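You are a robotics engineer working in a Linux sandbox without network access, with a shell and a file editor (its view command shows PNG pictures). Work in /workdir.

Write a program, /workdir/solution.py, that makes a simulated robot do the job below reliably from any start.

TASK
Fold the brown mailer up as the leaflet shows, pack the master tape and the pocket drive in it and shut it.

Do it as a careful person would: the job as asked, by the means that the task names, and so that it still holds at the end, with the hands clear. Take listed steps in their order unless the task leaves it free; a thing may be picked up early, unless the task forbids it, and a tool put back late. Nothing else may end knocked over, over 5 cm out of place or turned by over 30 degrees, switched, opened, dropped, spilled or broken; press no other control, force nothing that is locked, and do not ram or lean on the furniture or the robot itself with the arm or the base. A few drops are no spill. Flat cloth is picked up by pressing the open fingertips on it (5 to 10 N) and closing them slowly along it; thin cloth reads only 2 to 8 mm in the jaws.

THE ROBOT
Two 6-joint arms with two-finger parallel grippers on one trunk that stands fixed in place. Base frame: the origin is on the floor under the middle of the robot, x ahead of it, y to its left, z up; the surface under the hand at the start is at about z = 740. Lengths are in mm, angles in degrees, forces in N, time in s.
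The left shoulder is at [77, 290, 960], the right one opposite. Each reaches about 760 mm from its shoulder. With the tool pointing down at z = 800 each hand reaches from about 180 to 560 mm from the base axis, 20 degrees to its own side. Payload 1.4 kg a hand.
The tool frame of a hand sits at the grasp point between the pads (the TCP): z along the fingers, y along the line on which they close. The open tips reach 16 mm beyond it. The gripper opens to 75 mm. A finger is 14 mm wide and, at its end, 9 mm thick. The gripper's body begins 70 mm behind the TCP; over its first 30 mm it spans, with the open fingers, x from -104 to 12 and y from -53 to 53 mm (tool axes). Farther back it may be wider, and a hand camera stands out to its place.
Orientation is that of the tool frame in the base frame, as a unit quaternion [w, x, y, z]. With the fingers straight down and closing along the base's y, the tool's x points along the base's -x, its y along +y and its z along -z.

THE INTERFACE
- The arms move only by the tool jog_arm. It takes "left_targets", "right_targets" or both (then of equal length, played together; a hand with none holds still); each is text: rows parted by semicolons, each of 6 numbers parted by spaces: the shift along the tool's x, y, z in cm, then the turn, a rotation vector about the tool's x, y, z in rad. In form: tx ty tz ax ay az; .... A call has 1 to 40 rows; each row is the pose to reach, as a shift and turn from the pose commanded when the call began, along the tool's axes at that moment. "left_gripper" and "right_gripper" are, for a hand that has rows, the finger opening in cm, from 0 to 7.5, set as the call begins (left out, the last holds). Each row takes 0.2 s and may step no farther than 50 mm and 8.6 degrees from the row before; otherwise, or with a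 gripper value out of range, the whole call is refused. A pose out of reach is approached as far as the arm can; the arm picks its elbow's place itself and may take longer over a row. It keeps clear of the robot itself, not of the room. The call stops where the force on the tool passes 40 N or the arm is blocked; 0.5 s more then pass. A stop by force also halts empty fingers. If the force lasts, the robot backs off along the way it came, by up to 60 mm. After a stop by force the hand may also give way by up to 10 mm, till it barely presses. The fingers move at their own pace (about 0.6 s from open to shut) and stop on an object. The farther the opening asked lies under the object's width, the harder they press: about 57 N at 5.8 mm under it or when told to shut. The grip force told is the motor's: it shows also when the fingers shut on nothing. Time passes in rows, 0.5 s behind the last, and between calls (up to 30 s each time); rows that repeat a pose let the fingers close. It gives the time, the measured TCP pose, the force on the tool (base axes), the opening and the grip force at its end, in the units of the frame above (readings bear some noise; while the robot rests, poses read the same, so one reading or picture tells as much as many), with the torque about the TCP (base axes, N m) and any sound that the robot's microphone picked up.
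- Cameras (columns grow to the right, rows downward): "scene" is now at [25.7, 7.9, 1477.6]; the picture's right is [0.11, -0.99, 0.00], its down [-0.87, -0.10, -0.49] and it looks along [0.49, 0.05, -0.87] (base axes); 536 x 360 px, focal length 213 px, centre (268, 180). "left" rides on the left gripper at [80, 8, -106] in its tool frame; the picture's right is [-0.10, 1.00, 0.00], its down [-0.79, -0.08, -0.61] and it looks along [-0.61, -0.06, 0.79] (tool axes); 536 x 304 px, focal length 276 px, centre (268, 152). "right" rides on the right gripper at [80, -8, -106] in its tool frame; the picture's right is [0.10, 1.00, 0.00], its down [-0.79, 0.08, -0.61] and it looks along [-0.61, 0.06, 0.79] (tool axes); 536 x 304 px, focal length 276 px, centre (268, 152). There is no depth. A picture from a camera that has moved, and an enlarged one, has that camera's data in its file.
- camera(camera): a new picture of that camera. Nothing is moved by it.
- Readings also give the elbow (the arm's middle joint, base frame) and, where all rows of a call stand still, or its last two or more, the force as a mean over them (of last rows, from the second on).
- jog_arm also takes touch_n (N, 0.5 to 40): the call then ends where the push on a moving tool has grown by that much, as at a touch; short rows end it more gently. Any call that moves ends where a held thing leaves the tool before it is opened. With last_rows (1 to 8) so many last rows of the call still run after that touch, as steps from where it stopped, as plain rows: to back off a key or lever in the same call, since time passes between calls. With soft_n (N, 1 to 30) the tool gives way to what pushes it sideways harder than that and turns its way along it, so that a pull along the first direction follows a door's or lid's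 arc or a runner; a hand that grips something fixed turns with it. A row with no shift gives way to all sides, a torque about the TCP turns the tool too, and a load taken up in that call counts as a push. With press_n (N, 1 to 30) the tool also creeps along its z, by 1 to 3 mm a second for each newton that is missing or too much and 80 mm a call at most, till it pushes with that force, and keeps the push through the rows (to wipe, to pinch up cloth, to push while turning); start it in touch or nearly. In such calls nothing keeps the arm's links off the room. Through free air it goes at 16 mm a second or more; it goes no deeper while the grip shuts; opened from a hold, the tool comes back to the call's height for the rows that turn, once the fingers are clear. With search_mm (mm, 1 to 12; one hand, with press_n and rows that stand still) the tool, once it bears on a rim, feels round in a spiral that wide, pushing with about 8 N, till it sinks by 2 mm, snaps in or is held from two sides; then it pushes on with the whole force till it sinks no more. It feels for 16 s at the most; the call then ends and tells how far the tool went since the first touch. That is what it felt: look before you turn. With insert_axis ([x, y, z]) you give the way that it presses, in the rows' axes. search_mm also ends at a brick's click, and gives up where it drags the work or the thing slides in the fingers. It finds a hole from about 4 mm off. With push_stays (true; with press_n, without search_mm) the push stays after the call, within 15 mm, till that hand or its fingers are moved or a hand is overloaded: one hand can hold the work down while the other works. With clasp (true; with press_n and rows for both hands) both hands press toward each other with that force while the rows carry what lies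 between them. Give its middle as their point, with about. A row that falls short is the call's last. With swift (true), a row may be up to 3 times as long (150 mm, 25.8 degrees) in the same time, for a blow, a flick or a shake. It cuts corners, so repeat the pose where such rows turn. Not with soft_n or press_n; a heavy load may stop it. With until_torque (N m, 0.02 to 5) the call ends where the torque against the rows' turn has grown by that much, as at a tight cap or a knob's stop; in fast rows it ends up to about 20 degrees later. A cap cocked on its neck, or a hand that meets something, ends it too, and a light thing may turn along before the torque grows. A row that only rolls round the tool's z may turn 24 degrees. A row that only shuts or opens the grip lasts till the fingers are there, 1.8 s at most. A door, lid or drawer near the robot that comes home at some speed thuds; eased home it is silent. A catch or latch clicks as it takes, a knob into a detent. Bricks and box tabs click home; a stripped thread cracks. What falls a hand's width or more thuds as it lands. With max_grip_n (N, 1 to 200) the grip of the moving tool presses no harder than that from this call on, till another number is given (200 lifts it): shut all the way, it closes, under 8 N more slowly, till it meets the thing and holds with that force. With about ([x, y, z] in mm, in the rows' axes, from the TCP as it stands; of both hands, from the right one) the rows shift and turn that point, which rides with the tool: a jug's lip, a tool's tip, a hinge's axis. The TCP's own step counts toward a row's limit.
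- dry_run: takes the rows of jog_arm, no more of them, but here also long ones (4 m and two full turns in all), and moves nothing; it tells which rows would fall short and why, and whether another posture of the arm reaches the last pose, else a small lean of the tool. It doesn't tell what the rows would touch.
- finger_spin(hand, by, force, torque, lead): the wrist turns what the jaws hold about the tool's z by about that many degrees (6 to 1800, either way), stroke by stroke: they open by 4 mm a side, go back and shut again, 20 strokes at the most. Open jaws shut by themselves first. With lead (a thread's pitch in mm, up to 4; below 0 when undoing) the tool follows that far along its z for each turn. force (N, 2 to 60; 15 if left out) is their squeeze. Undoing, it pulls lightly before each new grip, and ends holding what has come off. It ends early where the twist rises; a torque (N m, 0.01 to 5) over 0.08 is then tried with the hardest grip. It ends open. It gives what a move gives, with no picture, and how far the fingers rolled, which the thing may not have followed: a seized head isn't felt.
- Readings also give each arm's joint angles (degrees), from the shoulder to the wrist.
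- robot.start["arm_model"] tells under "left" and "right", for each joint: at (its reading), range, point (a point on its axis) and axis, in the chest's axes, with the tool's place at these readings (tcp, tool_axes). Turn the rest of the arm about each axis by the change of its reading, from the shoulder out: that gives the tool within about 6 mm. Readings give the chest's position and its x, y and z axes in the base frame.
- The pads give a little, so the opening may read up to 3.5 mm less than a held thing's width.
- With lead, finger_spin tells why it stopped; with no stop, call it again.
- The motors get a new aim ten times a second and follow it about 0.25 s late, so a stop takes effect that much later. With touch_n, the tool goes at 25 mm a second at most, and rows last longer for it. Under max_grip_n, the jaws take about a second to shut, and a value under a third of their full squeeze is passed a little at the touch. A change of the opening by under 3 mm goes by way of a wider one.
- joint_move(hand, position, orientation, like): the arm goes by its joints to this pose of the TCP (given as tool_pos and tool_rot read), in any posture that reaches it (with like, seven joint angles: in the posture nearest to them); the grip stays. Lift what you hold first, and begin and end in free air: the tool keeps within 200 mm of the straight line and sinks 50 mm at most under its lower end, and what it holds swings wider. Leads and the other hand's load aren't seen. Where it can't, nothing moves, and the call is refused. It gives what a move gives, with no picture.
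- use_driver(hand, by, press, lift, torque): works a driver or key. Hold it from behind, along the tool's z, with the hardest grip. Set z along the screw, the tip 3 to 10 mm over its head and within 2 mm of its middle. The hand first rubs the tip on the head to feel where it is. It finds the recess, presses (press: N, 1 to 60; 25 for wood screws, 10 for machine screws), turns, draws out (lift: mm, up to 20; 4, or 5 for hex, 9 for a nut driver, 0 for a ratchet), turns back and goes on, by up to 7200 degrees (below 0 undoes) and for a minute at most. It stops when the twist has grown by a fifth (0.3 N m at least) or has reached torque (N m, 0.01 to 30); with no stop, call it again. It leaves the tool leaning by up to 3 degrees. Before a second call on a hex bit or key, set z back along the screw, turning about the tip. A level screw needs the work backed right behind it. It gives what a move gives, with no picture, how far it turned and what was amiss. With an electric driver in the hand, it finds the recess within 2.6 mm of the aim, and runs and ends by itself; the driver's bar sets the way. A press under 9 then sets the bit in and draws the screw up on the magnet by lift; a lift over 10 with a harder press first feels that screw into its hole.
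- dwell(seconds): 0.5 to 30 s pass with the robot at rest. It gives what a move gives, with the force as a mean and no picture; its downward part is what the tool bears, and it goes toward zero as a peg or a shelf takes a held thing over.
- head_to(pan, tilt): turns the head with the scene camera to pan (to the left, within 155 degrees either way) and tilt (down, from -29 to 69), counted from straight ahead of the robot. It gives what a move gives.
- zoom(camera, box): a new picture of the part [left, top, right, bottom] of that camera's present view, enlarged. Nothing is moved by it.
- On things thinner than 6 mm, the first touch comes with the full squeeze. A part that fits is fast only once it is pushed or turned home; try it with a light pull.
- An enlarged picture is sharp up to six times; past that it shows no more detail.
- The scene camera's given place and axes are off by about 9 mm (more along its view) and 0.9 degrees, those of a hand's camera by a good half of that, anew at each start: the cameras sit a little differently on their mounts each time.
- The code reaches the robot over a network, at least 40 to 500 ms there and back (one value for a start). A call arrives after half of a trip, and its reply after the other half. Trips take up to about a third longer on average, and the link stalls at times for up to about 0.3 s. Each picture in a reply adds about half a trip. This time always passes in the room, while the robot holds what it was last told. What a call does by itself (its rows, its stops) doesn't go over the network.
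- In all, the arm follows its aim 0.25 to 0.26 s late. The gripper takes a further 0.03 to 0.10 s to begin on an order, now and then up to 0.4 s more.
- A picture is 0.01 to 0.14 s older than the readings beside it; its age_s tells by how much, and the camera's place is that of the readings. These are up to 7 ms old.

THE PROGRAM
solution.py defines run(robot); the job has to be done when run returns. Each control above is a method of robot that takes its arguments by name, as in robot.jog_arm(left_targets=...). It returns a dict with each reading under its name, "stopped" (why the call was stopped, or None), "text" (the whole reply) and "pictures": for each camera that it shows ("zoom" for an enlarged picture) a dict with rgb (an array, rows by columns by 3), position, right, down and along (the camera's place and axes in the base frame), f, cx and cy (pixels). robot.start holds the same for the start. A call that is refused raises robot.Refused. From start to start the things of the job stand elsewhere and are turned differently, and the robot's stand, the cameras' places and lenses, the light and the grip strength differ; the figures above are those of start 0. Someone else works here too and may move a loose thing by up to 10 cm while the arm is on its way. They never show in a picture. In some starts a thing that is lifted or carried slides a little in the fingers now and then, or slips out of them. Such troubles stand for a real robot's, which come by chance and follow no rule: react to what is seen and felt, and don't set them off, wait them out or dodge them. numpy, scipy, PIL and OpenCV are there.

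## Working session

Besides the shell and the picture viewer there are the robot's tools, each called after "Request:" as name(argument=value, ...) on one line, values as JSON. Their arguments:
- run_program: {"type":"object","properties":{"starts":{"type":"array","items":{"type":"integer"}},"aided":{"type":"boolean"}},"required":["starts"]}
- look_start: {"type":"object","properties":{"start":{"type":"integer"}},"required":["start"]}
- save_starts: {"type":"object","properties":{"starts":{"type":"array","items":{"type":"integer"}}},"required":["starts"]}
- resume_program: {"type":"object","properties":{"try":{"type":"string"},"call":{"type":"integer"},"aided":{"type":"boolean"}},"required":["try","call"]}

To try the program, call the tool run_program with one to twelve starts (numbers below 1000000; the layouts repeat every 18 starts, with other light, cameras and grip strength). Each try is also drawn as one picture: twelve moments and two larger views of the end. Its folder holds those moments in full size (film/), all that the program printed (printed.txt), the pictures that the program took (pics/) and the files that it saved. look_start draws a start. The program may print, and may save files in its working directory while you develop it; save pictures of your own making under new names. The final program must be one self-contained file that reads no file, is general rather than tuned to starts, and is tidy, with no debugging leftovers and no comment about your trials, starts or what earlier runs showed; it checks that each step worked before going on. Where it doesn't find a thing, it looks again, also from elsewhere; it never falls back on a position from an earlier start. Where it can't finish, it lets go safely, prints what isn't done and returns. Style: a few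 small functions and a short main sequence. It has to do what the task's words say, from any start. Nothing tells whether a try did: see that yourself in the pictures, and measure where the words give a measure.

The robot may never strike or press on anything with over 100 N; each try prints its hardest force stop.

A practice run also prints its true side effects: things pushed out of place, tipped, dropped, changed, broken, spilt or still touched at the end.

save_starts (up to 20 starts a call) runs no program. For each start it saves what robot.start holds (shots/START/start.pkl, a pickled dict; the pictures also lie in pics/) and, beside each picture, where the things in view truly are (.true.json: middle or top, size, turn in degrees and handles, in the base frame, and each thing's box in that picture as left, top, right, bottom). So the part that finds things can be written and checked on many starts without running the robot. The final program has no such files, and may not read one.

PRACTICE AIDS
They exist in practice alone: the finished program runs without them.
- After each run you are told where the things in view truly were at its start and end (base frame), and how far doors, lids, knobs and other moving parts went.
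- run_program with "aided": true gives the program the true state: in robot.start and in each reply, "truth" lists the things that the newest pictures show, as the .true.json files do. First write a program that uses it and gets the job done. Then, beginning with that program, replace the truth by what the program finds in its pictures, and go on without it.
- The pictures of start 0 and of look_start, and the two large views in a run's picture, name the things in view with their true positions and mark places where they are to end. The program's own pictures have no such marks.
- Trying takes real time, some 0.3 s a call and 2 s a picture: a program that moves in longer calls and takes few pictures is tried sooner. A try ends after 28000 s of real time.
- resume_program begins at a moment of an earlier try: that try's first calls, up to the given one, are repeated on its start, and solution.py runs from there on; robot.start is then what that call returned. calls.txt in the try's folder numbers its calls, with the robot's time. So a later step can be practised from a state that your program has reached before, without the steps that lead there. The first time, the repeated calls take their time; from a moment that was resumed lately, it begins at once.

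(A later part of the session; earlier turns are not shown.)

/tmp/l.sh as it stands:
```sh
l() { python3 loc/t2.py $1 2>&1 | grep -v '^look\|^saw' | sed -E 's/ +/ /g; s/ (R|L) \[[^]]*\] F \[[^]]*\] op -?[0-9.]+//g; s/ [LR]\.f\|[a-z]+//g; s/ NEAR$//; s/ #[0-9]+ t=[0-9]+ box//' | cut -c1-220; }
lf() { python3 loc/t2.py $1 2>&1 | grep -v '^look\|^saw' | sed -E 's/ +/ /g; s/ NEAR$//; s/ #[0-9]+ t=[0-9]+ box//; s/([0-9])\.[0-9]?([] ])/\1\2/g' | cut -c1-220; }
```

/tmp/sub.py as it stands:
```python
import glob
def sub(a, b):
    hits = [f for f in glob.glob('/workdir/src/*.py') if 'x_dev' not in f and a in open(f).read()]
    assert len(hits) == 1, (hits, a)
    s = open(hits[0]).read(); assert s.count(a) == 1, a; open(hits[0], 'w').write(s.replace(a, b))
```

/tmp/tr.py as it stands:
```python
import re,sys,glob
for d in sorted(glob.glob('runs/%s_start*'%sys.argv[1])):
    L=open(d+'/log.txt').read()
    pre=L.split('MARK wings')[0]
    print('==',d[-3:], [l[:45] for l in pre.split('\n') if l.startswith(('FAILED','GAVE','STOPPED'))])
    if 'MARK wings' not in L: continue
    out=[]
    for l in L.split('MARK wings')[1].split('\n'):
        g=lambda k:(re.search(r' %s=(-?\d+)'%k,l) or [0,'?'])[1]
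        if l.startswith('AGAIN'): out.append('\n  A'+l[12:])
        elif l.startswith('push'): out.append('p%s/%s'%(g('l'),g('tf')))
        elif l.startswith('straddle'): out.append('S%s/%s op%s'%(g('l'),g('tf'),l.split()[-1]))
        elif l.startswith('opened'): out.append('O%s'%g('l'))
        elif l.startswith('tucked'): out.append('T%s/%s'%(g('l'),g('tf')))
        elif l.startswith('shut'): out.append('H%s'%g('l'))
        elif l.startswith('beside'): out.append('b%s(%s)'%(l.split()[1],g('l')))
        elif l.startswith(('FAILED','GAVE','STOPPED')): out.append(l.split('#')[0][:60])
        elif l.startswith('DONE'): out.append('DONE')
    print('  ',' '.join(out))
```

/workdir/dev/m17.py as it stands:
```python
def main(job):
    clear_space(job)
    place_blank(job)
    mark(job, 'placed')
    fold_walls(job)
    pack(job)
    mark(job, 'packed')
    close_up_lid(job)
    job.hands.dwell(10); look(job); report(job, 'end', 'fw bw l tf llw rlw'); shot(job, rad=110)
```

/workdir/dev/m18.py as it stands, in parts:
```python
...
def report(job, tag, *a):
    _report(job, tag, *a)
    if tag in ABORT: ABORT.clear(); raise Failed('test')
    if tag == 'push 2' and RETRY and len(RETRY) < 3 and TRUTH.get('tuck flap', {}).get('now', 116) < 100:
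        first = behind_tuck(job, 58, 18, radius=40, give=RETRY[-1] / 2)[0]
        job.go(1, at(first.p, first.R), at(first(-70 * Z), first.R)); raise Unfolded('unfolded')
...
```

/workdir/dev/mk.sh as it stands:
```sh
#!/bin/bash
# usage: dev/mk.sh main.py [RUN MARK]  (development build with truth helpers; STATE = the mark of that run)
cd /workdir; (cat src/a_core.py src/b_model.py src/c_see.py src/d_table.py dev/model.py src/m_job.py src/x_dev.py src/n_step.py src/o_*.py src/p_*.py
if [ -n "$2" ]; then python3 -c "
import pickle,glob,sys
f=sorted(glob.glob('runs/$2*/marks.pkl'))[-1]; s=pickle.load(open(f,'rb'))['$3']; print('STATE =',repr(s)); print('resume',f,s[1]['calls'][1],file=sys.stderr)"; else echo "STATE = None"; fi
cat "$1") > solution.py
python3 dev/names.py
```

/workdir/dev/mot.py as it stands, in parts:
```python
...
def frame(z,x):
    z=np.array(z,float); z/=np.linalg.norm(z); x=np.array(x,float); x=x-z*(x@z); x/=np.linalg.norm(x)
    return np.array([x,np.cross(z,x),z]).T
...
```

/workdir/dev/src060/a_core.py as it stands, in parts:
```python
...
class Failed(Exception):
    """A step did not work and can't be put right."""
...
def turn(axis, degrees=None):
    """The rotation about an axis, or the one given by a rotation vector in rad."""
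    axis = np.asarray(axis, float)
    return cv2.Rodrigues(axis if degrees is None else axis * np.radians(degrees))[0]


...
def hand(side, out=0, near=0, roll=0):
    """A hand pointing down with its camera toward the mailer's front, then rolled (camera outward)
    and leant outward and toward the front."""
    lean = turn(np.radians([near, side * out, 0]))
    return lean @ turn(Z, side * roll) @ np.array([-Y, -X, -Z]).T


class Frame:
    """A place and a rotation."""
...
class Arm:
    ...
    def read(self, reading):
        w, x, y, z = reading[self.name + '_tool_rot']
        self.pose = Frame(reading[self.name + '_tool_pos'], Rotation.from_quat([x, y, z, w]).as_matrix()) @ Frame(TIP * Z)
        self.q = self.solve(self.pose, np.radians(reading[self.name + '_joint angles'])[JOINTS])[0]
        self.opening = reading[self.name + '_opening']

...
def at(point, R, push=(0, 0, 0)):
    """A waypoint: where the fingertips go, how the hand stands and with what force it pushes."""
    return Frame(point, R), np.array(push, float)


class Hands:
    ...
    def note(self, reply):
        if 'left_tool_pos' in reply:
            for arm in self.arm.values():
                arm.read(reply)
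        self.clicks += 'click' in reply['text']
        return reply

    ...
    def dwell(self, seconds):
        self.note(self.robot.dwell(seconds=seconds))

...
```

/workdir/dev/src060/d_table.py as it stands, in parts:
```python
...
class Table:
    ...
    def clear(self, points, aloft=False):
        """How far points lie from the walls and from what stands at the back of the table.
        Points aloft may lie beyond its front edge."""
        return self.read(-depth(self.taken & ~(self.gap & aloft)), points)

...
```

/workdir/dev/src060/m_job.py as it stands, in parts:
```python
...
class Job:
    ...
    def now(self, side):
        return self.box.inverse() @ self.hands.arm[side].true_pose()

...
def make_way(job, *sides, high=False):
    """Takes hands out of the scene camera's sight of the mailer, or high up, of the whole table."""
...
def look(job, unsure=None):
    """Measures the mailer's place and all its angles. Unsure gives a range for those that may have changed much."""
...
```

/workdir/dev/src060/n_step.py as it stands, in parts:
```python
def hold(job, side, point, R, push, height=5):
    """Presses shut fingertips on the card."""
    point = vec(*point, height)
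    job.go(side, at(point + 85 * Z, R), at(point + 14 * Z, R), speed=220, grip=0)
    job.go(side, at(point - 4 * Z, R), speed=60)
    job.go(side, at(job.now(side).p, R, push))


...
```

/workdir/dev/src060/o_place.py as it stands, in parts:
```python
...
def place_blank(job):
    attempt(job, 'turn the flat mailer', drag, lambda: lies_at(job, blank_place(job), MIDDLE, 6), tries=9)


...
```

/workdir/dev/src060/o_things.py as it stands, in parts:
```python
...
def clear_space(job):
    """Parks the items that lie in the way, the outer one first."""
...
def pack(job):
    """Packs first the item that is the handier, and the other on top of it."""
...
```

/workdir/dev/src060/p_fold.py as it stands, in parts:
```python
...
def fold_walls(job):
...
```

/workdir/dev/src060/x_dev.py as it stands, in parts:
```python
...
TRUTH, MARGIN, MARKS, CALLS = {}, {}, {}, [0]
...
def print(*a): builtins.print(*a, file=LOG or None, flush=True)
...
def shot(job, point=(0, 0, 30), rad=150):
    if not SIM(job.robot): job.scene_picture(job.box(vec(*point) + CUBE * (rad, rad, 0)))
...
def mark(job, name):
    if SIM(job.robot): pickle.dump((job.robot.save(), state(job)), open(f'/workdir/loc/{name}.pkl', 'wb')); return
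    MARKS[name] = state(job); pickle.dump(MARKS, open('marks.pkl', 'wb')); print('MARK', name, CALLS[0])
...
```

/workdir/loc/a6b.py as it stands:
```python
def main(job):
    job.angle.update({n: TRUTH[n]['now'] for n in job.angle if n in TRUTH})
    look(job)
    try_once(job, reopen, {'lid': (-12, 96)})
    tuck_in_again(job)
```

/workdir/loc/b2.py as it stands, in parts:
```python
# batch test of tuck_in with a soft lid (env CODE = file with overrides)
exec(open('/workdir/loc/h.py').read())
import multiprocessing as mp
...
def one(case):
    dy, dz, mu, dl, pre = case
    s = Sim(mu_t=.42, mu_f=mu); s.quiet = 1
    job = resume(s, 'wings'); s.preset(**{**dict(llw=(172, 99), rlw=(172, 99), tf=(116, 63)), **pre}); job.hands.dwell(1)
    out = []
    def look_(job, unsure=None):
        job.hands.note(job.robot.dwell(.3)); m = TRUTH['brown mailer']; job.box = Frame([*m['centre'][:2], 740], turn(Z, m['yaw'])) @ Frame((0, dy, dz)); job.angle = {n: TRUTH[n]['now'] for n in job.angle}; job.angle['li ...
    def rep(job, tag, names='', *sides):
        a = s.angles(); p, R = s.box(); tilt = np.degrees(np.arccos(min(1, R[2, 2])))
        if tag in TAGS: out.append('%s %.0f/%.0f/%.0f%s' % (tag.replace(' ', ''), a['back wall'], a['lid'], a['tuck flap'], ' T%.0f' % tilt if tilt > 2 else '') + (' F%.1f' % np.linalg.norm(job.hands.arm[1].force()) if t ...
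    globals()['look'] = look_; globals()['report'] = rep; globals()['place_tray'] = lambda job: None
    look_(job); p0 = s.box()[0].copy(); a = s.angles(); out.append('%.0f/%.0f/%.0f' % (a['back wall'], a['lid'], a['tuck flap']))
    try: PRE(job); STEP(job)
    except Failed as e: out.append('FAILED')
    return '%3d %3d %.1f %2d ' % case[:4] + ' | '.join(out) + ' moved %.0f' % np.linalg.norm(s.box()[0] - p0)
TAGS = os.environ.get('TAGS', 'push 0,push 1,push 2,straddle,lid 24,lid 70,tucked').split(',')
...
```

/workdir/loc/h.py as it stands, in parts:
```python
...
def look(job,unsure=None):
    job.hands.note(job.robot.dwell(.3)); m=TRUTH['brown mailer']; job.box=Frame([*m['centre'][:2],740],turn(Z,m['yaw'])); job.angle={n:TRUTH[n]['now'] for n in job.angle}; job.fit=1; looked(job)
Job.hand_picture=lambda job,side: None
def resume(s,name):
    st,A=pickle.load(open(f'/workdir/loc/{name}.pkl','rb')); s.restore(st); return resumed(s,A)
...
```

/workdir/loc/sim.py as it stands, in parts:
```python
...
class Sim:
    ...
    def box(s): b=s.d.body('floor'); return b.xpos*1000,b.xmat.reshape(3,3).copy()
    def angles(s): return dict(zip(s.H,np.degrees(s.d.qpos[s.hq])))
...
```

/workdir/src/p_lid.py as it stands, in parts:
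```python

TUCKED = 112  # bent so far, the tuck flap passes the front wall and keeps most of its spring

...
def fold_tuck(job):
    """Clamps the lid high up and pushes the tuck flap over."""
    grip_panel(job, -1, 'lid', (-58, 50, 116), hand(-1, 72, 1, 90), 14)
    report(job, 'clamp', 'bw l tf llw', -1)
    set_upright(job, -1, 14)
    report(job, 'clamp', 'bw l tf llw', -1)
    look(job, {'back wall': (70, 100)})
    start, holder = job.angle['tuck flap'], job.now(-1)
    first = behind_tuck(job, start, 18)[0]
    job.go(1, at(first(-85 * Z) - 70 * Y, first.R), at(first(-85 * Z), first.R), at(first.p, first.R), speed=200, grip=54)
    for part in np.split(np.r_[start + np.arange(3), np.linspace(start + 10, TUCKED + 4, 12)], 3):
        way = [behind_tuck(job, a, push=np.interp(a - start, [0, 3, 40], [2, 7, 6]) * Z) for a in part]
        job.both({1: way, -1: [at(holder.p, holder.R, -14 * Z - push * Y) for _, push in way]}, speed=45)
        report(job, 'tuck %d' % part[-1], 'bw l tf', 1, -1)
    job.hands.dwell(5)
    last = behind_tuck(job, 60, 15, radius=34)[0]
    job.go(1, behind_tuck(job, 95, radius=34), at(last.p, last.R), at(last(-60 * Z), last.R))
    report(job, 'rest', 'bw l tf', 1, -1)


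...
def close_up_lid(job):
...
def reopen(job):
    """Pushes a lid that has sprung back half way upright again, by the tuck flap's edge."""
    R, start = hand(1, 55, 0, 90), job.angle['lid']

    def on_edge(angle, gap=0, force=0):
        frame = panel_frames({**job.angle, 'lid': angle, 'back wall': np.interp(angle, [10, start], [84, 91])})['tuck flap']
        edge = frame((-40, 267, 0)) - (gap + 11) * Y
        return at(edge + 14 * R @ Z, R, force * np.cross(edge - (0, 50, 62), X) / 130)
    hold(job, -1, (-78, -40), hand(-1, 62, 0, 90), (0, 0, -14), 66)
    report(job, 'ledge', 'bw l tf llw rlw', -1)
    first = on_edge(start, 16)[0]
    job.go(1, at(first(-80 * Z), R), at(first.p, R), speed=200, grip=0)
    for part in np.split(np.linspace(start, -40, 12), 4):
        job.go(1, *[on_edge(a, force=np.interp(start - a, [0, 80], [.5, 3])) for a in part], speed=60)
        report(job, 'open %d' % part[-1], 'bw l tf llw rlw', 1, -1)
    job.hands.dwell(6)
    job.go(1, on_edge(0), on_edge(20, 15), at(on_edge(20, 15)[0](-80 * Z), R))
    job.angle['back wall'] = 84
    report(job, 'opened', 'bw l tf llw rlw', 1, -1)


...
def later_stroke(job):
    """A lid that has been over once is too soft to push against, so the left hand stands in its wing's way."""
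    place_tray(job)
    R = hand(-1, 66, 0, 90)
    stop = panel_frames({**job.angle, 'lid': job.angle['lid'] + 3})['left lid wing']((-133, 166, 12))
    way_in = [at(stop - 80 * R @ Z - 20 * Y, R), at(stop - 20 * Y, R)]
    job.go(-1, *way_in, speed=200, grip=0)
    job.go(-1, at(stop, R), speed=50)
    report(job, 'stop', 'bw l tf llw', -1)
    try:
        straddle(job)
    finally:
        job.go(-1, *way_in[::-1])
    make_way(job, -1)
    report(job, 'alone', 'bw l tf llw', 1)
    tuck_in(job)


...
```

```bash
cd /workdir; cat > /tmp/e4.py <<'EOF'
exec(open('/tmp/sub.py').read())
sub('''    make_way(job, -1)
    report(job, 'alone',''', '''    report(job, 'alone',''')
sub("hold(job, -1, (-78, -40), hand(-1, 62, 0, 90), (0, 0, -14), 66)", "hold(job, -1, (-73, -40), hand(-1, 66, 0, 90), (1.5, 0, -14), 66)")
EOF
python3 /tmp/e4.py; dev/mk.sh dev/m17.py
cat > loc/b3.py <<'EOF'
exec(open('/workdir/loc/h.py').read())
import multiprocessing as mp
def one(case):
    dx, dy, mu = case
    s = Sim(mu_t=.42, mu_f=mu); s.quiet = 1
    job = resume(s, 'sprung'); out = []
    job.hands.note(job.robot.dwell(.3)); m = TRUTH['brown mailer']; job.box = Frame([*m['centre'][:2], 740], turn(Z, m['yaw'])) @ Frame((dx, dy, 0)); job.angle = {n: TRUTH[n]['now'] for n in job.angle}
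    def rep(job, tag, names='', *sides):
        a = s.angles(); p, R = s.box(); tilt = np.degrees(np.arccos(min(1, R[2, 2])))
        if tag in ('ledge', 'open -40', 'opened'): out.append('%s %.0f/%.0f/%.0f w%.0f T%.0f L%s' % (tag, a['back wall'], a['lid'], a['tuck flap'], a['left lid wing'], tilt, job.now(-1).p.round()))
    globals()['report'] = rep; p0 = s.box()[0].copy()
    try: reopen(job)
    except Failed as e: out.append('FAILED')
    return '%3d %3d %.1f ' % case + ' | '.join(out) + ' moved %.0f' % np.linalg.norm(s.box()[0] - p0)
with mp.Pool(2) as P:
    for r in P.map(one, [(dx, dy, mu) for mu in (.5, .9) for dx, dy in ((0, 0), (-6, 0), (6, 0), (6, 5), (-6, -5))], 1): builtins.print(r)
EOF
timeout 250 python3 loc/b3.py 2>&1 | cut -c1-190; . /tmp/l.sh; sed -i 's/tuck_in_again/later_stroke/' loc/a6b.py; M=sprung lf loc/a6b.py 2>&1 | cut -c1-190 | tail -15 | head -7
```

```text
undefined: none
  0   0 0.5 ledge 88/32/72 w95 T0 L[-71. -35.  69.] | open -40 83/-37/58 w95 T0 L[-71. -35.  69.] | opened 84/-0/65 w95 T0 L[-70. -35.  68.] moved 0
 -6   0 0.5 ledge 88/32/72 w95 T0 L[-72. -36.  69.] | open -40 83/-37/57 w95 T0 L[-72. -36.  69.] | opened 84/-0/65 w95 T0 L[-72. -36.  69.] moved 3
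  6   0 0.5 ledge 88/32/72 w95 T0 L[-72. -35.  67.] | open -40 83/-37/58 w95 T0 L[-72. -36.  66.] | opened 84/-0/57 w95 T0 L[-71. -36.  66.] moved 0
  6   5 0.5 ledge 87/33/72 w96 T0 L[-72. -36.  67.] | open -40 83/-38/57 w96 T0 L[-72. -36.  67.] | opened 84/-2/67 w96 T0 L[-71. -37.  66.] moved 0
 -6  -5 0.5 ledge 88/32/72 w95 T0 L[-72. -36.  69.] | open -40 84/30/72 w95 T0 L[-72. -36.  69.] | opened 84/30/72 w95 T0 L[-72. -36.  69.] moved 3
  0   0 0.9 ledge 88/32/72 w95 T0 L[-71. -35.  70.] | open -40 83/-37/59 w95 T0 L[-71. -36.  69.] | opened 84/-0/74 w95 T0 L[-70. -36.  69.] moved 1
 -6   0 0.9 ledge 88/32/72 w95 T0 L[-72. -36.  69.] | open -40 83/-37/59 w95 T0 L[-72. -36.  69.] | opened 84/-2/73 w95 T0 L[-72. -36.  69.] moved 3
  6   0 0.9 ledge 88/33/72 w95 T0 L[-73. -36.  67.] | open -40 83/-37/59 w95 T0 L[-72. -36.  67.] | opened 84/-1/74 w95 T0 L[-72. -36.  66.] moved 0
  6   5 0.9 ledge 87/32/72 w96 T0 L[-72. -37.  68.] | open -40 83/-37/60 w96 T0 L[-71. -38.  68.] | opened 84/-1/74 w96 T0 L[-71. -38.  67.] moved 6
 -6  -5 0.9 ledge 88/32/72 w95 T0 L[-72. -36.  69.] | open -40 84/30/72 w95 T0 L[-72. -36.  69.] | opened 84/30/72 w95 T0 L[-72. -36.  69.] moved 3
stop [385 22 742] -91/0 bw=84 l=4 tf=73 llw=94 L [-54 -4 116] F [-0 -0 0 ] op -0 NEAR L.body|tf:7 L.f|fw
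push 1 [385 22 742] -91/0 bw=84 l=8 tf=99 R [ 20 52 155] F [-0 0 -3] op 54 NEAR L.f|llw R.f|tf
push 2 [387 25 744] -92/3 bw=84 l=18 tf=114 R [ 18 48 137] F [-0 1 -4] op 54 NEAR L.f|llw R.f|tf
straddle [387 25 746] -92/5 bw=84 l=16 tf=128 R [ 18 50 137] F [-0 1 -4] op 32 NEAR R.f|l R.f|tf
alone [387 25 746] -92/6 bw=84 l=16 tf=128 llw=93 R [ 18 50 137] F [-0 1 -4] op 32 NEAR R.f|l R.f|tf
free [387 25 746] -92/6 bw=84 l=16 tf=128 llw=93 rlw=90 R [ 18 50 137] F [-0 0 -7] op 32 NEAR R.f|l R.f|tf
lid 24 [387 25 742] -92/0 fw=89 bw=84 l=28 tf=127 llw=93 rlw=90 R [ 18 23 131] F [ 0 0 -6] op 32 NEAR R.f|l R.f|tf
```

```bash
cd /workdir; cat > /tmp/e5.py <<'EOF'
exec(open('/tmp/sub.py').read())
sub("edge = frame((-40, 267, 0)) - (gap + 11) * Y", "edge = frame((-28, 267, 0)) - (gap + 11) * Y")
sub("return at(edge + 14 * R @ Z, R, force", "return at(edge + 26 * R @ Z, R, force")
EOF
python3 /tmp/e5.py; dev/mk.sh dev/m17.py; sed -i 's/((0, 0), (-6, 0), (6, 0), (6, 5), (-6, -5))/((0, 0), (6, 5), (-6, -5), (-6, 5), (0, -8))/' loc/b3.py; timeout 250 python3 loc/b3.py 2>&1 | cut -c1-190
cat > dev/m18.py <<'EOF'
_report, ABORT = report, []
def report(job, tag, *a):
    _report(job, tag, *a)
    if tag in ABORT: ABORT.clear(); raise Failed('test')
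def main(job):
    k = int(job.robot.start['left_tool_pos'][0] * 10)
    ABORT.append('open' if k % 3 else 'lid 48')
    clear_space(job)
    place_blank(job)
    mark(job, 'placed')
    fold_walls(job)
    pack(job)
    mark(job, 'packed')
    close_up_lid(job)
    job.hands.dwell(10); look(job); report(job, 'end', 'fw bw l tf llw rlw'); shot(job, rad=110)
EOF
sed -n '/^def straddle/,/^def swing/p;/^def first_stroke/,$p' src/p_lid.py
```

```text
undefined: none
  0   0 0.5 ledge 88/32/72 w95 T0 L[-71. -35.  69.] | open -40 83/-38/57 w95 T0 L[-71. -35.  69.] | opened 84/-1/57 w95 T0 L[-70. -36.  68.] moved 0
  6   5 0.5 ledge 87/33/72 w96 T0 L[-72. -36.  67.] | open -40 83/-39/55 w96 T0 L[-72. -36.  67.] | opened 84/-2/57 w96 T0 L[-71. -37.  66.] moved 0
 -6  -5 0.5 ledge 88/32/72 w95 T0 L[-72. -36.  69.] | open -40 83/-39/65 w95 T0 L[-72. -36.  69.] | opened 84/-2/62 w95 T0 L[-72. -36.  69.] moved 3
 -6   5 0.5 ledge 88/32/72 w95 T0 L[-72. -35.  69.] | open -40 83/-39/55 w95 T0 L[-72. -36.  69.] | opened 84/-2/57 w95 T0 L[-72. -36.  69.] moved 3
  0  -8 0.5 ledge 88/32/72 w95 T0 L[-71. -35.  69.] | open -40 83/-38/67 w95 T0 L[-71. -35.  69.] | opened 84/-1/62 w95 T0 L[-70. -35.  68.] moved 0
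  0   0 0.9 ledge 88/32/72 w95 T0 L[-71. -35.  70.] | open -40 83/-40/64 w95 T0 L[-71. -36.  69.] | opened 84/-4/65 w95 T0 L[-70. -36.  69.] moved 1
  6   5 0.9 ledge 87/32/72 w96 T0 L[-72. -37.  68.] | open -40 83/-41/65 w96 T0 L[-71. -38.  68.] | opened 84/-4/66 w96 T0 L[-71. -38.  67.] moved 6
 -6  -5 0.9 ledge 88/32/72 w95 T0 L[-72. -36.  69.] | open -40 83/-39/67 w95 T0 L[-72. -36.  69.] | opened 84/-2/67 w95 T0 L[-72. -36.  69.] moved 3
 -6   5 0.9 ledge 88/32/72 w95 T0 L[-72. -36.  69.] | open -40 83/-39/57 w95 T0 L[-72. -36.  69.] | opened 84/-3/59 w95 T0 L[-72. -36.  69.] moved 3
  0  -8 0.9 ledge 88/32/72 w95 T0 L[-71. -35.  70.] | open -40 83/-38/68 w95 T0 L[-71. -36.  69.] | opened 84/-1/69 w95 T0 L[-70. -36.  69.] moved 1
def straddle(job):
    """Pushes the tuck flap toward the lid's crease, and pinches it so against the wings."""
    first = behind_tuck(job, 58, 18, radius=40)[0]
    way_in = [at(first(-70 * Z), first.R), at(first.p, first.R)]
    job.go(1, *way_in, speed=200, grip=54)
    for part, limit in zip(np.split(np.linspace(58, TUCKED - 2, 8), 2), (5.6, 7)):
        way = [behind_tuck(job, a, 0, np.interp(a, [56, 80], [0, 5.5]) * vec(0, -np.interp(a, [70, 105], [.6, 0]), 1),
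                           np.interp(a, [58, 110], [40, 35]), np.interp(a, [58, 70, 110], [0, 4, 3])) for a in part]
        job.go(1, *way, speed=45)
        report(job, 'push %d' % (1 + (limit > 6)), 'bw l tf', 1)
        if np.linalg.norm(job.hands.arm[1].force()) > limit:
            job.go(1, *way_in[::-1])
            raise Failed('the tuck flap does not give way')
    opening = job.hands.grip(1, 32, 10)
    report(job, 'straddle', 'bw l tf', 1)
    if opening > 47:
        job.hands.grip(1, 70)
        job.go(1, *way_in[::-1])
        raise Failed('the fingers missed the tuck flap')
    job.gripping.add(1)
    job.angle['lid'] += 4


def swing_lid(job):
def first_stroke(job):
    place_tray(job)
    straddle(job)
    tuck_in(job)


def later_stroke(job):
    """A lid that has been over once is too soft to push against, so the left hand stands in its wing's way."""
    place_tray(job)
    R = hand(-1, 66, 0, 90)
    stop = panel_frames({**job.angle, 'lid': job.angle['lid'] + 3})['left lid wing']((-133, 166, 12))
    way_in = [at(stop - 80 * R @ Z - 20 * Y, R), at(stop - 20 * Y, R)]
    job.go(-1, *way_in, speed=200, grip=0)
    job.go(-1, at(stop, R), speed=50)
    report(job, 'stop', 'bw l tf llw', -1)
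    try:
        straddle(job)
    finally:
        job.go(-1, *way_in[::-1])
    report(job, 'alone', 'bw l tf llw', 1)
    tuck_in(job)


def shut(job):
    """Does what the lid's angle calls for, till it is seen to be shut. It only stays low if the tuck flap is in."""
    step = first_stroke
    for _ in range(10):
        try_once(job, step, {'lid': (-12, 96)})
        if job.angle['lid'] > 24:
            look_at_lid(job)
        if step is press_home and job.angle['back wall'] + job.angle['lid'] > 178 and job.angle['front wall'] > 84:
            return
        step = press_home if job.angle['lid'] > 58 else reopen if job.angle['lid'] > 10 else later_stroke
    raise Failed('the lid does not stay shut')
```

```bash
cd /workdir; dev/mk.sh dev/m18.py; cp -r src dev/src063
```

```text
undefined: none
```

Request:
run_program(starts=[216,218,219,221,222,224,226,227,228,229,232,233], aided=true)

```text
start 216: the program ran to its end; ended at 948 s after 440 calls; force stops 0; side effects: none; picture: runs/063_start216/film.png
truly, at the start (base frame, mm): brown mailer middle [476.0, 83.0, 742.0], turned -16.0 degrees; master tape middle [398.0, -150.0, 748.0], turned 117.0 degrees; brown mailer inside top [477.0, 87.0, 743.0], turned -16.0 degrees; pocket drive middle [524.0, -165.0, 748.0], turned 25.0 degrees; brown mailer left inner wall middle [302.0, 131.0, 742.0], turned to -0.0 degrees (shut 90.0, open 0.0); brown mailer left wall top middle [333.0, 123.0, 742.0], turned to -0.0 degrees (shut 90.0, open 0.0); brown mailer left outer wall middle [366.0, 114.0, 742.0], turned to -0.0 degrees (shut 90.0, open 0.0); brown mailer left front ear middle [355.0, 33.0, 742.0], turned to -0.0 degrees (shut 90.0, open 0.0); brown mailer left back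 ear middle [399.0, 188.0, 742.0], turned to -0.0 degrees (shut 90.0, open 0.0); brown mailer front wall middle [454.0, 4.0, 742.0], turned to -0.0 degrees (shut 90.0, open 0.0); brown mailer left lid wing middle [429.0, 265.0, 742.0], turned to -0.0 degrees (shut 90.0, open 0.0); brown mailer back wall middle [498.0, 162.0, 742.0], turned to -0.0 degrees (shut 90.0, open 0.0); brown mailer right front ear middle [553.0, -22.0, 742.0], turned to -0.0 degrees (shut 90.0, open 0.0); brown mailer lid middle [519.0, 239.0, 742.0], turned to 0.0 degrees (shut 90.0, open 0.0); brown mailer tuck flap middle [540.0, 313.0, 741.0], turned to 0.0 degrees (shut 90.0, open 0.0); brown mailer right back ear middle [596.0, 133.0, 742.0], turned to -0.0 degrees (shut 90.0, open 0.0)
truly, at the end (base frame, mm): brown mailer middle [381.0, 7.0, 741.0], turned -99.0 degrees; brown mailer inside top [385.0, 7.0, 743.0], turned -99.0 degrees; brown mailer left wall top middle [393.0, 86.0, 802.0], turned to 94.4 degrees (shut 90.0, open 0.0); brown mailer right wall top middle [369.0, -72.0, 803.0], turned to 80.2 degrees (shut 90.0, open 0.0); brown mailer left front ear middle [365.0, 91.0, 770.0], turned to 89.5 degrees (shut 90.0, open 0.0); brown mailer left outer wall middle [394.0, 90.0, 772.0], turned to 89.6 degrees (shut 90.0, open 0.0); brown mailer left inner wall middle [393.0, 83.0, 772.0], turned to 84.9 degrees (shut 90.0, open 0.0); brown mailer right outer wall middle [368.0, -75.0, 772.0], turned to 89.6 degrees (shut 90.0, open 0.0); brown mailer left lid wing middle [397.0, 73.0, 778.0], turned to 101.1 degrees (shut 90.0, open 0.0); brown mailer right front ear middle [341.0, -68.0, 770.0], turned to 89.5 degrees (shut 90.0, open 0.0); brown mailer right inner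 wall middle [369.0, -68.0, 774.0], turned to 99.0 degrees (shut 90.0, open 0.0); brown mailer right lid wing middle [376.0, -61.0, 778.0], turned to 99.8 degrees (shut 90.0, open 0.0); brown mailer left back ear middle [423.0, 82.0, 771.0], turned to 89.4 degrees (shut 90.0, open 0.0); green synth lead middle [378.0, 462.0, 743.0]; green plug middle [473.0, 441.0, 746.0], turned -90.0 degrees; brown mailer lid middle [385.0, 6.0, 800.0], turned to 95.1 degrees (shut 90.0, open 0.0)
truly, parts that move: brown mailer left inner wall turns from 90 (shut) to 0 (open) degrees: -0 at the start, -0 to 111.7 on the way, 84.9 at the end; brown mailer left wall top turns from 90 (shut) to 0 (open) degrees: -0 at the start, -0 to 96.8 on the way, 94.4 at the end; brown mailer left outer wall turns from 90 (shut) to 0 (open) degrees: -0 at the start, -0 to 90.4 on the way, 89.6 at the end; brown mailer left front ear turns from 90 (shut) to 0 (open) degrees: -0 at the start, -18 to 168.9 on the way, 89.5 at the end; brown mailer left back ear turns from 90 (shut) to 0 (open) degrees: -0 at the start, -0.8 to 151.6 on the way, 89.4 at the end; brown mailer front wall turns from 90 (shut) to 0 (open) degrees: -0 at the start, -0.1 to 144.7 on the way, 91.2 at the end; brown mailer left lid wing turns from 90 (shut) to 0 (open) degrees: -0 at the start, -25.1 to 172 on the way, 101.1 at the end; brown mailer back wall turns from 90 (shut) to 0 (open) degrees: -0 at the start, -0 to 91.4 on the way, 87.6 at the end

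start 218: the program ran to its end; ended at 1050 s after 466 calls; force stops 0; side effects: none; picture: runs/063_start218/film.png
truly, at the start (base frame, mm): brown mailer middle [425.0, 170.0, 742.0], turned -146.0 degrees; master tape middle [354.0, -300.0, 748.0], turned 8.0 degrees; brown mailer inside top [427.0, 167.0, 743.0], turned -146.0 degrees; pocket drive middle [643.0, -224.0, 748.0], turned -132.0 degrees; brown mailer right front ear middle [295.0, 180.0, 742.0], turned to -0.0 degrees (shut 90.0, open 0.0); brown mailer right outer wall middle [330.0, 107.0, 742.0], turned to -0.0 degrees (shut 90.0, open 0.0); brown mailer right wall top middle [302.0, 88.0, 742.0], turned to -0.0 degrees (shut 90.0, open 0.0); brown mailer right inner wall middle [274.0, 70.0, 742.0], turned to -0.0 degrees (shut 90.0, open 0.0); brown mailer front wall middle [379.0, 238.0, 742.0], turned to -0.0 degrees (shut 90.0, open 0.0); brown mailer right back ear middle [384.0, 47.0, 742.0], turned to -0.0 degrees (shut 90.0, open 0.0); brown mailer back wall middle [470.0, 102.0, 742.0], turned to -0.1 degrees (shut 90.0, open 0.0); brown mailer right lid wing middle [437.0, -17.0, 742.0], turned to -0.0 degrees (shut 90.0, open 0.0); brown mailer left front ear middle [465.0, 294.0, 742.0], turned to -0.0 degrees (shut 90.0, open 0.0); brown mailer left outer wall middle [519.0, 234.0, 742.0], turned to -0.0 degrees (shut 90.0, open 0.0); brown mailer lid middle [515.0, 35.0, 742.0], turned to -0.0 degrees (shut 90.0, open 0.0); brown mailer left back ear middle [555.0, 160.0, 742.0], turned to -0.0 degrees (shut 90.0, open 0.0)
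truly, at the end (base frame, mm): brown mailer middle [379.0, 11.0, 741.0], turned -91.0 degrees; brown mailer inside top [383.0, 11.0, 743.0], turned -91.0 degrees; brown mailer left wall top middle [380.0, 91.0, 803.0], turned to 83.3 degrees (shut 90.0, open 0.0); brown mailer left front ear middle [352.0, 91.0, 770.0], turned to 89.5 degrees (shut 90.0, open 0.0); brown mailer left outer wall middle [380.0, 94.0, 772.0], turned to 89.6 degrees (shut 90.0, open 0.0); brown mailer right wall top middle [378.0, -69.0, 803.0], turned to 80.7 degrees (shut 90.0, open 0.0); brown mailer left inner wall middle [380.0, 87.0, 774.0], turned to 96.0 degrees (shut 90.0, open 0.0); brown mailer left lid wing middle [385.0, 78.0, 778.0], turned to 101.3 degrees (shut 90.0, open 0.0); brown mailer left back ear middle [410.0, 91.0, 771.0], turned to 89.4 degrees (shut 90.0, open 0.0); brown mailer right front ear middle [350.0, -69.0, 770.0], turned to 89.5 degrees (shut 90.0, open 0.0); brown mailer right outer wall middle [378.0, -73.0, 772.0], turned to 89.6 degrees (shut 90.0, open 0.0); brown mailer right inner wall middle [378.0, -66.0, 774.0], turned to 98.5 degrees (shut 90.0, open 0.0); green synth lead middle [378.0, 462.0, 743.0]; brown mailer right lid wing middle [383.0, -57.0, 778.0], turned to 99.8 degrees (shut 90.0, open 0.0); brown mailer right back ear middle [408.0, -70.0, 771.0], turned to 89.4 degrees (shut 90.0, open 0.0); brown mailer lid middle [383.0, 11.0, 800.0], turned to 94.4 degrees (shut 90.0, open 0.0)
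truly, parts that move: brown mailer right front ear turns from 90 (shut) to 0 (open) degrees: -0 at the start, -19.3 to 169.5 on the way, 89.5 at the end; brown mailer right outer wall turns from 90 (shut) to 0 (open) degrees: -0 at the start, -0.1 to 90.4 on the way, 89.6 at the end; brown mailer right wall top turns from 90 (shut) to 0 (open) degrees: -0 at the start, -0.3 to 97.6 on the way, 80.7 at the end; brown mailer right inner wall turns from 90 (shut) to 0 (open) degrees: -0 at the start, -0 to 111.2 on the way, 98.5 at the end; brown mailer front wall turns from 90 (shut) to 0 (open) degrees: -0 at the start, -0 to 145.2 on the way, 91.2 at the end; brown mailer right back ear turns from 90 (shut) to 0 (open) degrees: -0 at the start, -0.9 to 146.1 on the way, 89.4 at the end; brown mailer back wall turns from 90 (shut) to 0 (open) degrees: -0.1 at the start, -0.1 to 91.4 on the way, 88.2 at the end; brown mailer right lid wing turns from 90 (shut) to 0 (open) degrees: -0 at the start, -0.6 to 170.3 on the way, 99.8 at the end

start 219: the program ran to its end; ended at 1243 s after 584 calls; force stops 1, the hardest at 40 N; side effects: none; picture: runs/063_start219/film.png
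truly, at the start (base frame, mm): brown mailer middle [311.0, 96.0, 742.0], turned 54.0 degrees; master tape middle [423.0, -136.0, 748.0], turned -99.0 degrees; brown mailer inside top [308.0, 98.0, 743.0], turned 54.0 degrees; pocket drive middle [606.0, 62.0, 748.0], turned -12.0 degrees; brown mailer left front ear middle [315.0, -35.0, 742.0], turned to -0.0 degrees (shut 90.0, open 0.0); brown mailer left wall top middle [223.0, -24.0, 742.0], turned to -0.0 degrees (shut 90.0, open 0.0); brown mailer left inner wall middle [204.0, -50.0, 742.0], turned to -0.0 degrees (shut 90.0, open 0.0); brown mailer left outer wall middle [243.0, 4.0, 742.0], turned to -0.0 degrees (shut 90.0, open 0.0); brown mailer right back ear middle [306.0, 226.0, 742.0], turned to -0.0 degrees (shut 90.0, open 0.0); brown mailer front wall middle [377.0, 47.0, 742.0], turned to -0.0 degrees (shut 90.0, open 0.0); brown mailer back wall middle [245.0, 144.0, 742.0], turned to -0.1 degrees (shut 90.0, open 0.0); brown mailer right lid wing middle [235.0, 268.0, 742.0], turned to -0.0 degrees (shut 90.0, open 0.0); brown mailer right outer wall middle [378.0, 188.0, 742.0], turned to -0.0 degrees (shut 90.0, open 0.0); brown mailer lid middle [180.0, 192.0, 742.0], turned to -0.0 degrees (shut 90.0, open 0.0); brown mailer right wall top middle [398.0, 215.0, 742.0], turned to -0.0 degrees (shut 90.0, open 0.0); brown mailer left back ear middle [185.0, 61.0, 742.0], turned to -0.0 degrees (shut 90.0, open 0.0)
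truly, at the end (base frame, mm): brown mailer middle [435.0, 91.0, 741.0], turned -89.0 degrees; master tape middle [440.0, 97.0, 767.0], turned 92.0 degrees; brown mailer inside top [439.0, 91.0, 743.0], turned -89.0 degrees; pocket drive middle [440.0, 104.0, 751.0], turned 93.0 degrees; brown mailer left lid wing middle [449.0, 159.0, 843.0], turned to 101.8 degrees (shut 90.0, open 0.0); brown mailer left wall top middle [434.0, 172.0, 803.0], turned to 80.3 degrees (shut 90.0, open 0.0); brown mailer tuck flap middle [428.0, 91.0, 896.0], turned to 72.4 degrees (shut 90.0, open 0.0); brown mailer left outer wall middle [434.0, 175.0, 772.0], turned to 89.6 degrees (shut 90.0, open 0.0); brown mailer left inner wall middle [435.0, 168.0, 774.0], turned to 98.9 degrees (shut 90.0, open 0.0); brown mailer left back ear middle [463.0, 172.0, 770.0], turned to 89.5 degrees (shut 90.0, open 0.0); brown mailer lid middle [471.0, 92.0, 850.0], turned to 18.4 degrees (shut 90.0, open 0.0); brown mailer front wall middle [384.0, 91.0, 772.0], turned to 89.3 degrees (shut 90.0, open 0.0); mailer leaflet middle [460.0, 471.0, 873.0], turned -42.0 degrees; brown mailer right lid wing middle [451.0, 24.0, 843.0], turned to 101.6 degrees (shut 90.0, open 0.0); brown mailer back wall middle [487.0, 92.0, 772.0], turned to 90.2 degrees (shut 90.0, open 0.0); brown mailer right wall top middle [436.0, 11.0, 803.0], turned to 79.9 degrees (shut 90.0, open 0.0)
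truly, parts that move: brown mailer left front ear turns from 90 (shut) to 0 (open) degrees: -0 at the start, -18.3 to 168.8 on the way, 89.5 at the end; brown mailer left wall top turns from 90 (shut) to 0 (open) degrees: -0 at the start, -0 to 98.9 on the way, 80.3 at the end; brown mailer left inner wall turns from 90 (shut) to 0 (open) degrees: -0 at the start, -0 to 112.6 on the way, 98.9 at the end; brown mailer left outer wall turns from 90 (shut) to 0 (open) degrees: -0 at the start, -0.1 to 90.4 on the way, 89.6 at the end; brown mailer right back ear turns from 90 (shut) to 0 (open) degrees: -0 at the start, -0.5 to 145.1 on the way, 89.5 at the end; brown mailer front wall turns from 90 (shut) to 0 (open) degrees: -0 at the start, -0.1 to 144.8 on the way, 89.3 at the end; brown mailer back wall turns from 90 (shut) to 0 (open) degrees: -0.1 at the start, -0.1 to 91.4 on the way, 90.2 at the end; brown mailer right lid wing turns from 90 (shut) to 0 (open) degrees: -0 at the start, -0.8 to 172 on the way, 101.6 at the end

start 221: the program ran to its end; ended at 939 s after 424 calls; force stops 0; side effects: none; picture: runs/063_start221/film.png
truly, at the start (base frame, mm): brown mailer middle [426.0, 34.0, 741.0], turned -124.0 degrees; master tape middle [277.0, -155.0, 750.0], turned 156.0 degrees; brown mailer inside top [429.0, 31.0, 743.0], turned -124.0 degrees; pocket drive middle [412.0, -221.0, 748.0], turned 120.0 degrees; brown mailer front wall middle [359.0, 80.0, 741.0], turned to -0.0 degrees (shut 90.0, open 0.0); brown mailer right inner wall middle [324.0, -115.0, 741.0], turned to -0.0 degrees (shut 90.0, open 0.0); brown mailer right wall top middle [343.0, -88.0, 742.0], turned to -0.0 degrees (shut 90.0, open 0.0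); brown mailer right front ear middle [302.0, -5.0, 741.0], turned to -0.0 degrees (shut 90.0, open 0.0); brown mailer left front ear middle [418.0, 164.0, 741.0], turned to -0.0 degrees (shut 90.0, open 0.0); brown mailer right back ear middle [435.0, -96.0, 741.0], turned to 0.0 degrees (shut 90.0, open 0.0); brown mailer right outer wall middle [362.0, -60.0, 742.0], turned to 0.0 degrees (shut 90.0, open 0.0); brown mailer right lid wing middle [507.0, -136.0, 741.0], turned to 0.0 degrees (shut 90.0, open 0.0); brown mailer left outer wall middle [491.0, 128.0, 741.0], turned to -0.0 degrees (shut 90.0, open 0.0); brown mailer left wall top middle [510.0, 156.0, 741.0], turned to 0.0 degrees (shut 90.0, open 0.0); brown mailer back wall middle [494.0, -13.0, 741.0], turned to -0.0 degrees (shut 90.0, open 0.0); brown mailer left inner wall middle [528.0, 183.0, 741.0], turned to 0.0 degrees (shut 90.0, open 0.0)
truly, at the end (base frame, mm): brown mailer middle [410.0, 21.0, 741.0], turned -88.0 degrees; brown mailer left wall top middle [408.0, 101.0, 803.0], turned to 80.6 degrees (shut 90.0, open 0.0); brown mailer left front ear middle [379.0, 100.0, 771.0], turned to 89.6 degrees (shut 90.0, open 0.0); brown mailer left outer wall middle [408.0, 104.0, 772.0], turned to 89.6 degrees (shut 90.0, open 0.0); brown mailer left inner wall middle [408.0, 97.0, 774.0], turned to 98.7 degrees (shut 90.0, open 0.0); brown mailer left lid wing middle [410.0, 89.0, 778.0], turned to 100.4 degrees (shut 90.0, open 0.0); brown mailer right wall top middle [413.0, -59.0, 803.0], turned to 80.8 degrees (shut 90.0, open 0.0); brown mailer left back ear middle [436.0, 102.0, 770.0], turned to 89.5 degrees (shut 90.0, open 0.0); brown mailer right front ear middle [383.0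, -60.0, 771.0], turned to 89.6 degrees (shut 90.0, open 0.0); brown mailer right outer wall middle [413.0, -63.0, 772.0], turned to 89.6 degrees (shut 90.0, open 0.0); brown mailer right inner wall middle [412.0, -56.0, 774.0], turned to 98.4 degrees (shut 90.0, open 0.0); brown mailer right lid wing middle [414.0, -47.0, 778.0], turned to 100.6 degrees (shut 90.0, open 0.0); brown mailer right back ear middle [441.0, -58.0, 770.0], turned to 89.5 degrees (shut 90.0, open 0.0); brown mailer lid middle [411.0, 21.0, 800.0], turned to 91.8 degrees (shut 90.0, open 0.0); green synth lead middle [328.0, 512.0, 743.0]; brown mailer front wall middle [359.0, 19.0, 772.0], turned to 89.6 degrees (shut 90.0, open 0.0)
truly, parts that move: brown mailer front wall turns from 90 (shut) to 0 (open) degrees: -0 at the start, -0 to 145.1 on the way, 89.6 at the end; brown mailer right inner wall turns from 90 (shut) to 0 (open) degrees: -0 at the start, -0.1 to 112.1 on the way, 98.4 at the end; brown mailer right wall top turns from 90 (shut) to 0 (open) degrees: -0 at the start, -0.3 to 97.7 on the way, 80.8 at the end; brown mailer right front ear turns from 90 (shut) to 0 (open) degrees: -0 at the start, -18.9 to 169.7 on the way, 89.6 at the end; brown mailer left front ear turns from 90 (shut) to 0 (open) degrees: -0 at the start, -18.9 to 169.5 on the way, 89.6 at the end; brown mailer right back ear turns from 90 (shut) to 0 (open) degrees: 0 at the start, -1.4 to 144.7 on the way, 89.5 at the end; brown mailer right outer wall turns from 90 (shut) to 0 (open) degrees: 0 at the start, -0.1 to 90.4 on the way, 89.6 at the end; brown mailer right lid wing turns from 90 (shut) to 0 (open) degrees: 0 at the start, -0.7 to 172 on the way, 100.6 at the end

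start 222: the program ran to its end; ended at 861 s after 403 calls; force stops 0; side effects: none; picture: runs/063_start222/film.png
truly, at the start (base frame, mm): brown mailer middle [357.0, 153.0, 741.0], turned -126.0 degrees; master tape middle [305.0, -124.0, 748.0], turned -37.0 degrees; brown mailer inside top [360.0, 150.0, 743.0], turned -126.0 degrees; pocket drive middle [491.0, -264.0, 748.0], turned -94.0 degrees; brown mailer right outer wall middle [289.0, 61.0, 741.0], turned to -0.0 degrees (shut 90.0, open 0.0); brown mailer right front ear middle [231.0, 118.0, 741.0], turned to -0.0 degrees (shut 90.0, open 0.0); brown mailer front wall middle [291.0, 201.0, 741.0], turned to 0.0 degrees (shut 90.0, open 0.0); brown mailer right wall top middle [269.0, 34.0, 741.0], turned to -0.0 degrees (shut 90.0, open 0.0); brown mailer right back ear middle [361.0, 22.0, 741.0], turned to 0.0 degrees (shut 90.0, open 0.0); brown mailer back wall middle [423.0, 104.0, 741.0], turned to -0.0 degrees (shut 90.0, open 0.0); brown mailer right inner wall middle [250.0, 7.0, 741.0], turned to -0.0 degrees (shut 90.0, open 0.0); brown mailer right lid wing middle [432.0, -20.0, 741.0], turned to 0.0 degrees (shut 90.0, open 0.0); brown mailer left front ear middle [353.0, 283.0, 741.0], turned to -0.0 degrees (shut 90.0, open 0.0); brown mailer left outer wall middle [425.0, 245.0, 741.0], turned to -0.0 degrees (shut 90.0, open 0.0); brown mailer left back ear middle [483.0, 187.0, 741.0], turned to 0.0 degrees (shut 90.0, open 0.0); brown mailer lid middle [488.0, 56.0, 741.0], turned to -0.0 degrees (shut 90.0, open 0.0)
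truly, at the end (base frame, mm): brown mailer middle [391.0, 21.0, 741.0], turned -90.0 degrees; brown mailer inside top [395.0, 21.0, 743.0], turned -90.0 degrees; brown mailer left wall top middle [391.0, 102.0, 803.0], turned to 80.1 degrees (shut 90.0, open 0.0); brown mailer left front ear middle [362.0, 101.0, 770.0], turned to 89.5 degrees (shut 90.0, open 0.0); brown mailer left outer wall middle [391.0, 105.0, 772.0], turned to 89.6 degrees (shut 90.0, open 0.0); brown mailer left inner wall middle [391.0, 98.0, 774.0], turned to 99.1 degrees (shut 90.0, open 0.0); brown mailer left lid wing middle [394.0, 89.0, 778.0], turned to 102.3 degrees (shut 90.0, open 0.0); brown mailer left back ear middle [420.0, 102.0, 771.0], turned to 89.5 degrees (shut 90.0, open 0.0); brown mailer right wall top middle [392.0, -59.0, 803.0], turned to 79.6 degrees (shut 90.0, open 0.0); brown mailer right outer wall middle [392.0, -62.0, 772.0], turned to 89.6 degrees (shut 90.0, open 0.0); brown mailer right inner wall middle [392.0, -55.0, 774.0], turned to 99.7 degrees (shut 90.0, open 0.0); brown mailer right lid wing middle [395.0, -47.0, 778.0], turned to 98.9 degrees (shut 90.0, open 0.0); brown mailer right back ear middle [421.0, -58.0, 771.0], turned to 89.5 degrees (shut 90.0, open 0.0); green plug middle [373.0, 491.0, 746.0], turned -90.0 degrees; brown mailer lid middle [393.0, 21.0, 800.0], turned to 92.8 degrees (shut 90.0, open 0.0); brown mailer front wall middle [340.0, 21.0, 772.0], turned to 90.7 degrees (shut 90.0, open 0.0)
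truly, parts that move: brown mailer right outer wall turns from 90 (shut) to 0 (open) degrees: -0 at the start, -0 to 90.4 on the way, 89.6 at the end; brown mailer right front ear turns from 90 (shut) to 0 (open) degrees: -0 at the start, -15.3 to 170.4 on the way, 89.5 at the end; brown mailer front wall turns from 90 (shut) to 0 (open) degrees: 0 at the start, 0 to 143.8 on the way, 90.7 at the end; brown mailer right wall top turns from 90 (shut) to 0 (open) degrees: -0 at the start, -0.4 to 95.4 on the way, 79.6 at the end; brown mailer right back ear turns from 90 (shut) to 0 (open) degrees: 0 at the start, 0 to 140.7 on the way, 89.5 at the end; brown mailer back wall turns from 90 (shut) to 0 (open) degrees: -0 at the start, -0 to 91.7 on the way, 89.9 at the end; brown mailer right inner wall turns from 90 (shut) to 0 (open) degrees: -0 at the start, -0.2 to 110.6 on the way, 99.7 at the end; brown mailer right lid wing turns from 90 (shut) to 0 (open) degrees: 0 at the start, -0.6 to 169.4 on the way, 98.9 at the end

start 224: the program ran to its end; ended at 1108 s after 466 calls; force stops 0; side effects: none; picture: runs/063_start224/film.png
truly, at the start (base frame, mm): brown mailer middle [328.0, -68.0, 741.0], turned -126.0 degrees; master tape middle [487.0, -168.0, 751.0], turned -102.0 degrees; brown mailer inside top [331.0, -70.0, 743.0], turned -126.0 degrees; pocket drive middle [380.0, -296.0, 750.0], turned 22.0 degrees; brown mailer front wall middle [261.0, -20.0, 741.0], turned to 0.0 degrees (shut 90.0, open 0.0); brown mailer right lid wing middle [405.0, -239.0, 741.0], turned to -0.0 degrees (shut 90.0, open 0.0); brown mailer left front ear middle [322.0, 63.0, 741.0], turned to -0.0 degrees (shut 90.0, open 0.0); brown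 mailer right back ear middle [334.0, -198.0, 741.0], turned to -0.0 degrees (shut 90.0, open 0.0); brown mailer right front ear middle [203.0, -104.0, 741.0], turned to -0.0 degrees (shut 90.0, open 0.0); brown mailer left outer wall middle [394.0, 25.0, 741.0], turned to 0.0 degrees (shut 90.0, open 0.0); brown mailer right outer wall middle [262.0, -160.0, 741.0], turned to -0.0 degrees (shut 90.0, open 0.0); brown mailer left wall top middle [414.0, 53.0, 741.0], turned to 0.0 degrees (shut 90.0, open 0.0); brown mailer back wall middle [395.0, -115.0, 741.0], turned to -0.0 degrees (shut 90.0, open 0.0); brown mailer right inner wall middle [223.0, -215.0, 741.0], turned to -0.0 degrees (shut 90.0, open 0.0); brown mailer right wall top middle [242.0, -188.0, 741.0], turned to -0.0 degrees (shut 90.0, open 0.0); brown mailer lid middle [460.0, -162.0, 741.0], turned to -0.0 degrees (shut 90.0, open 0.0)
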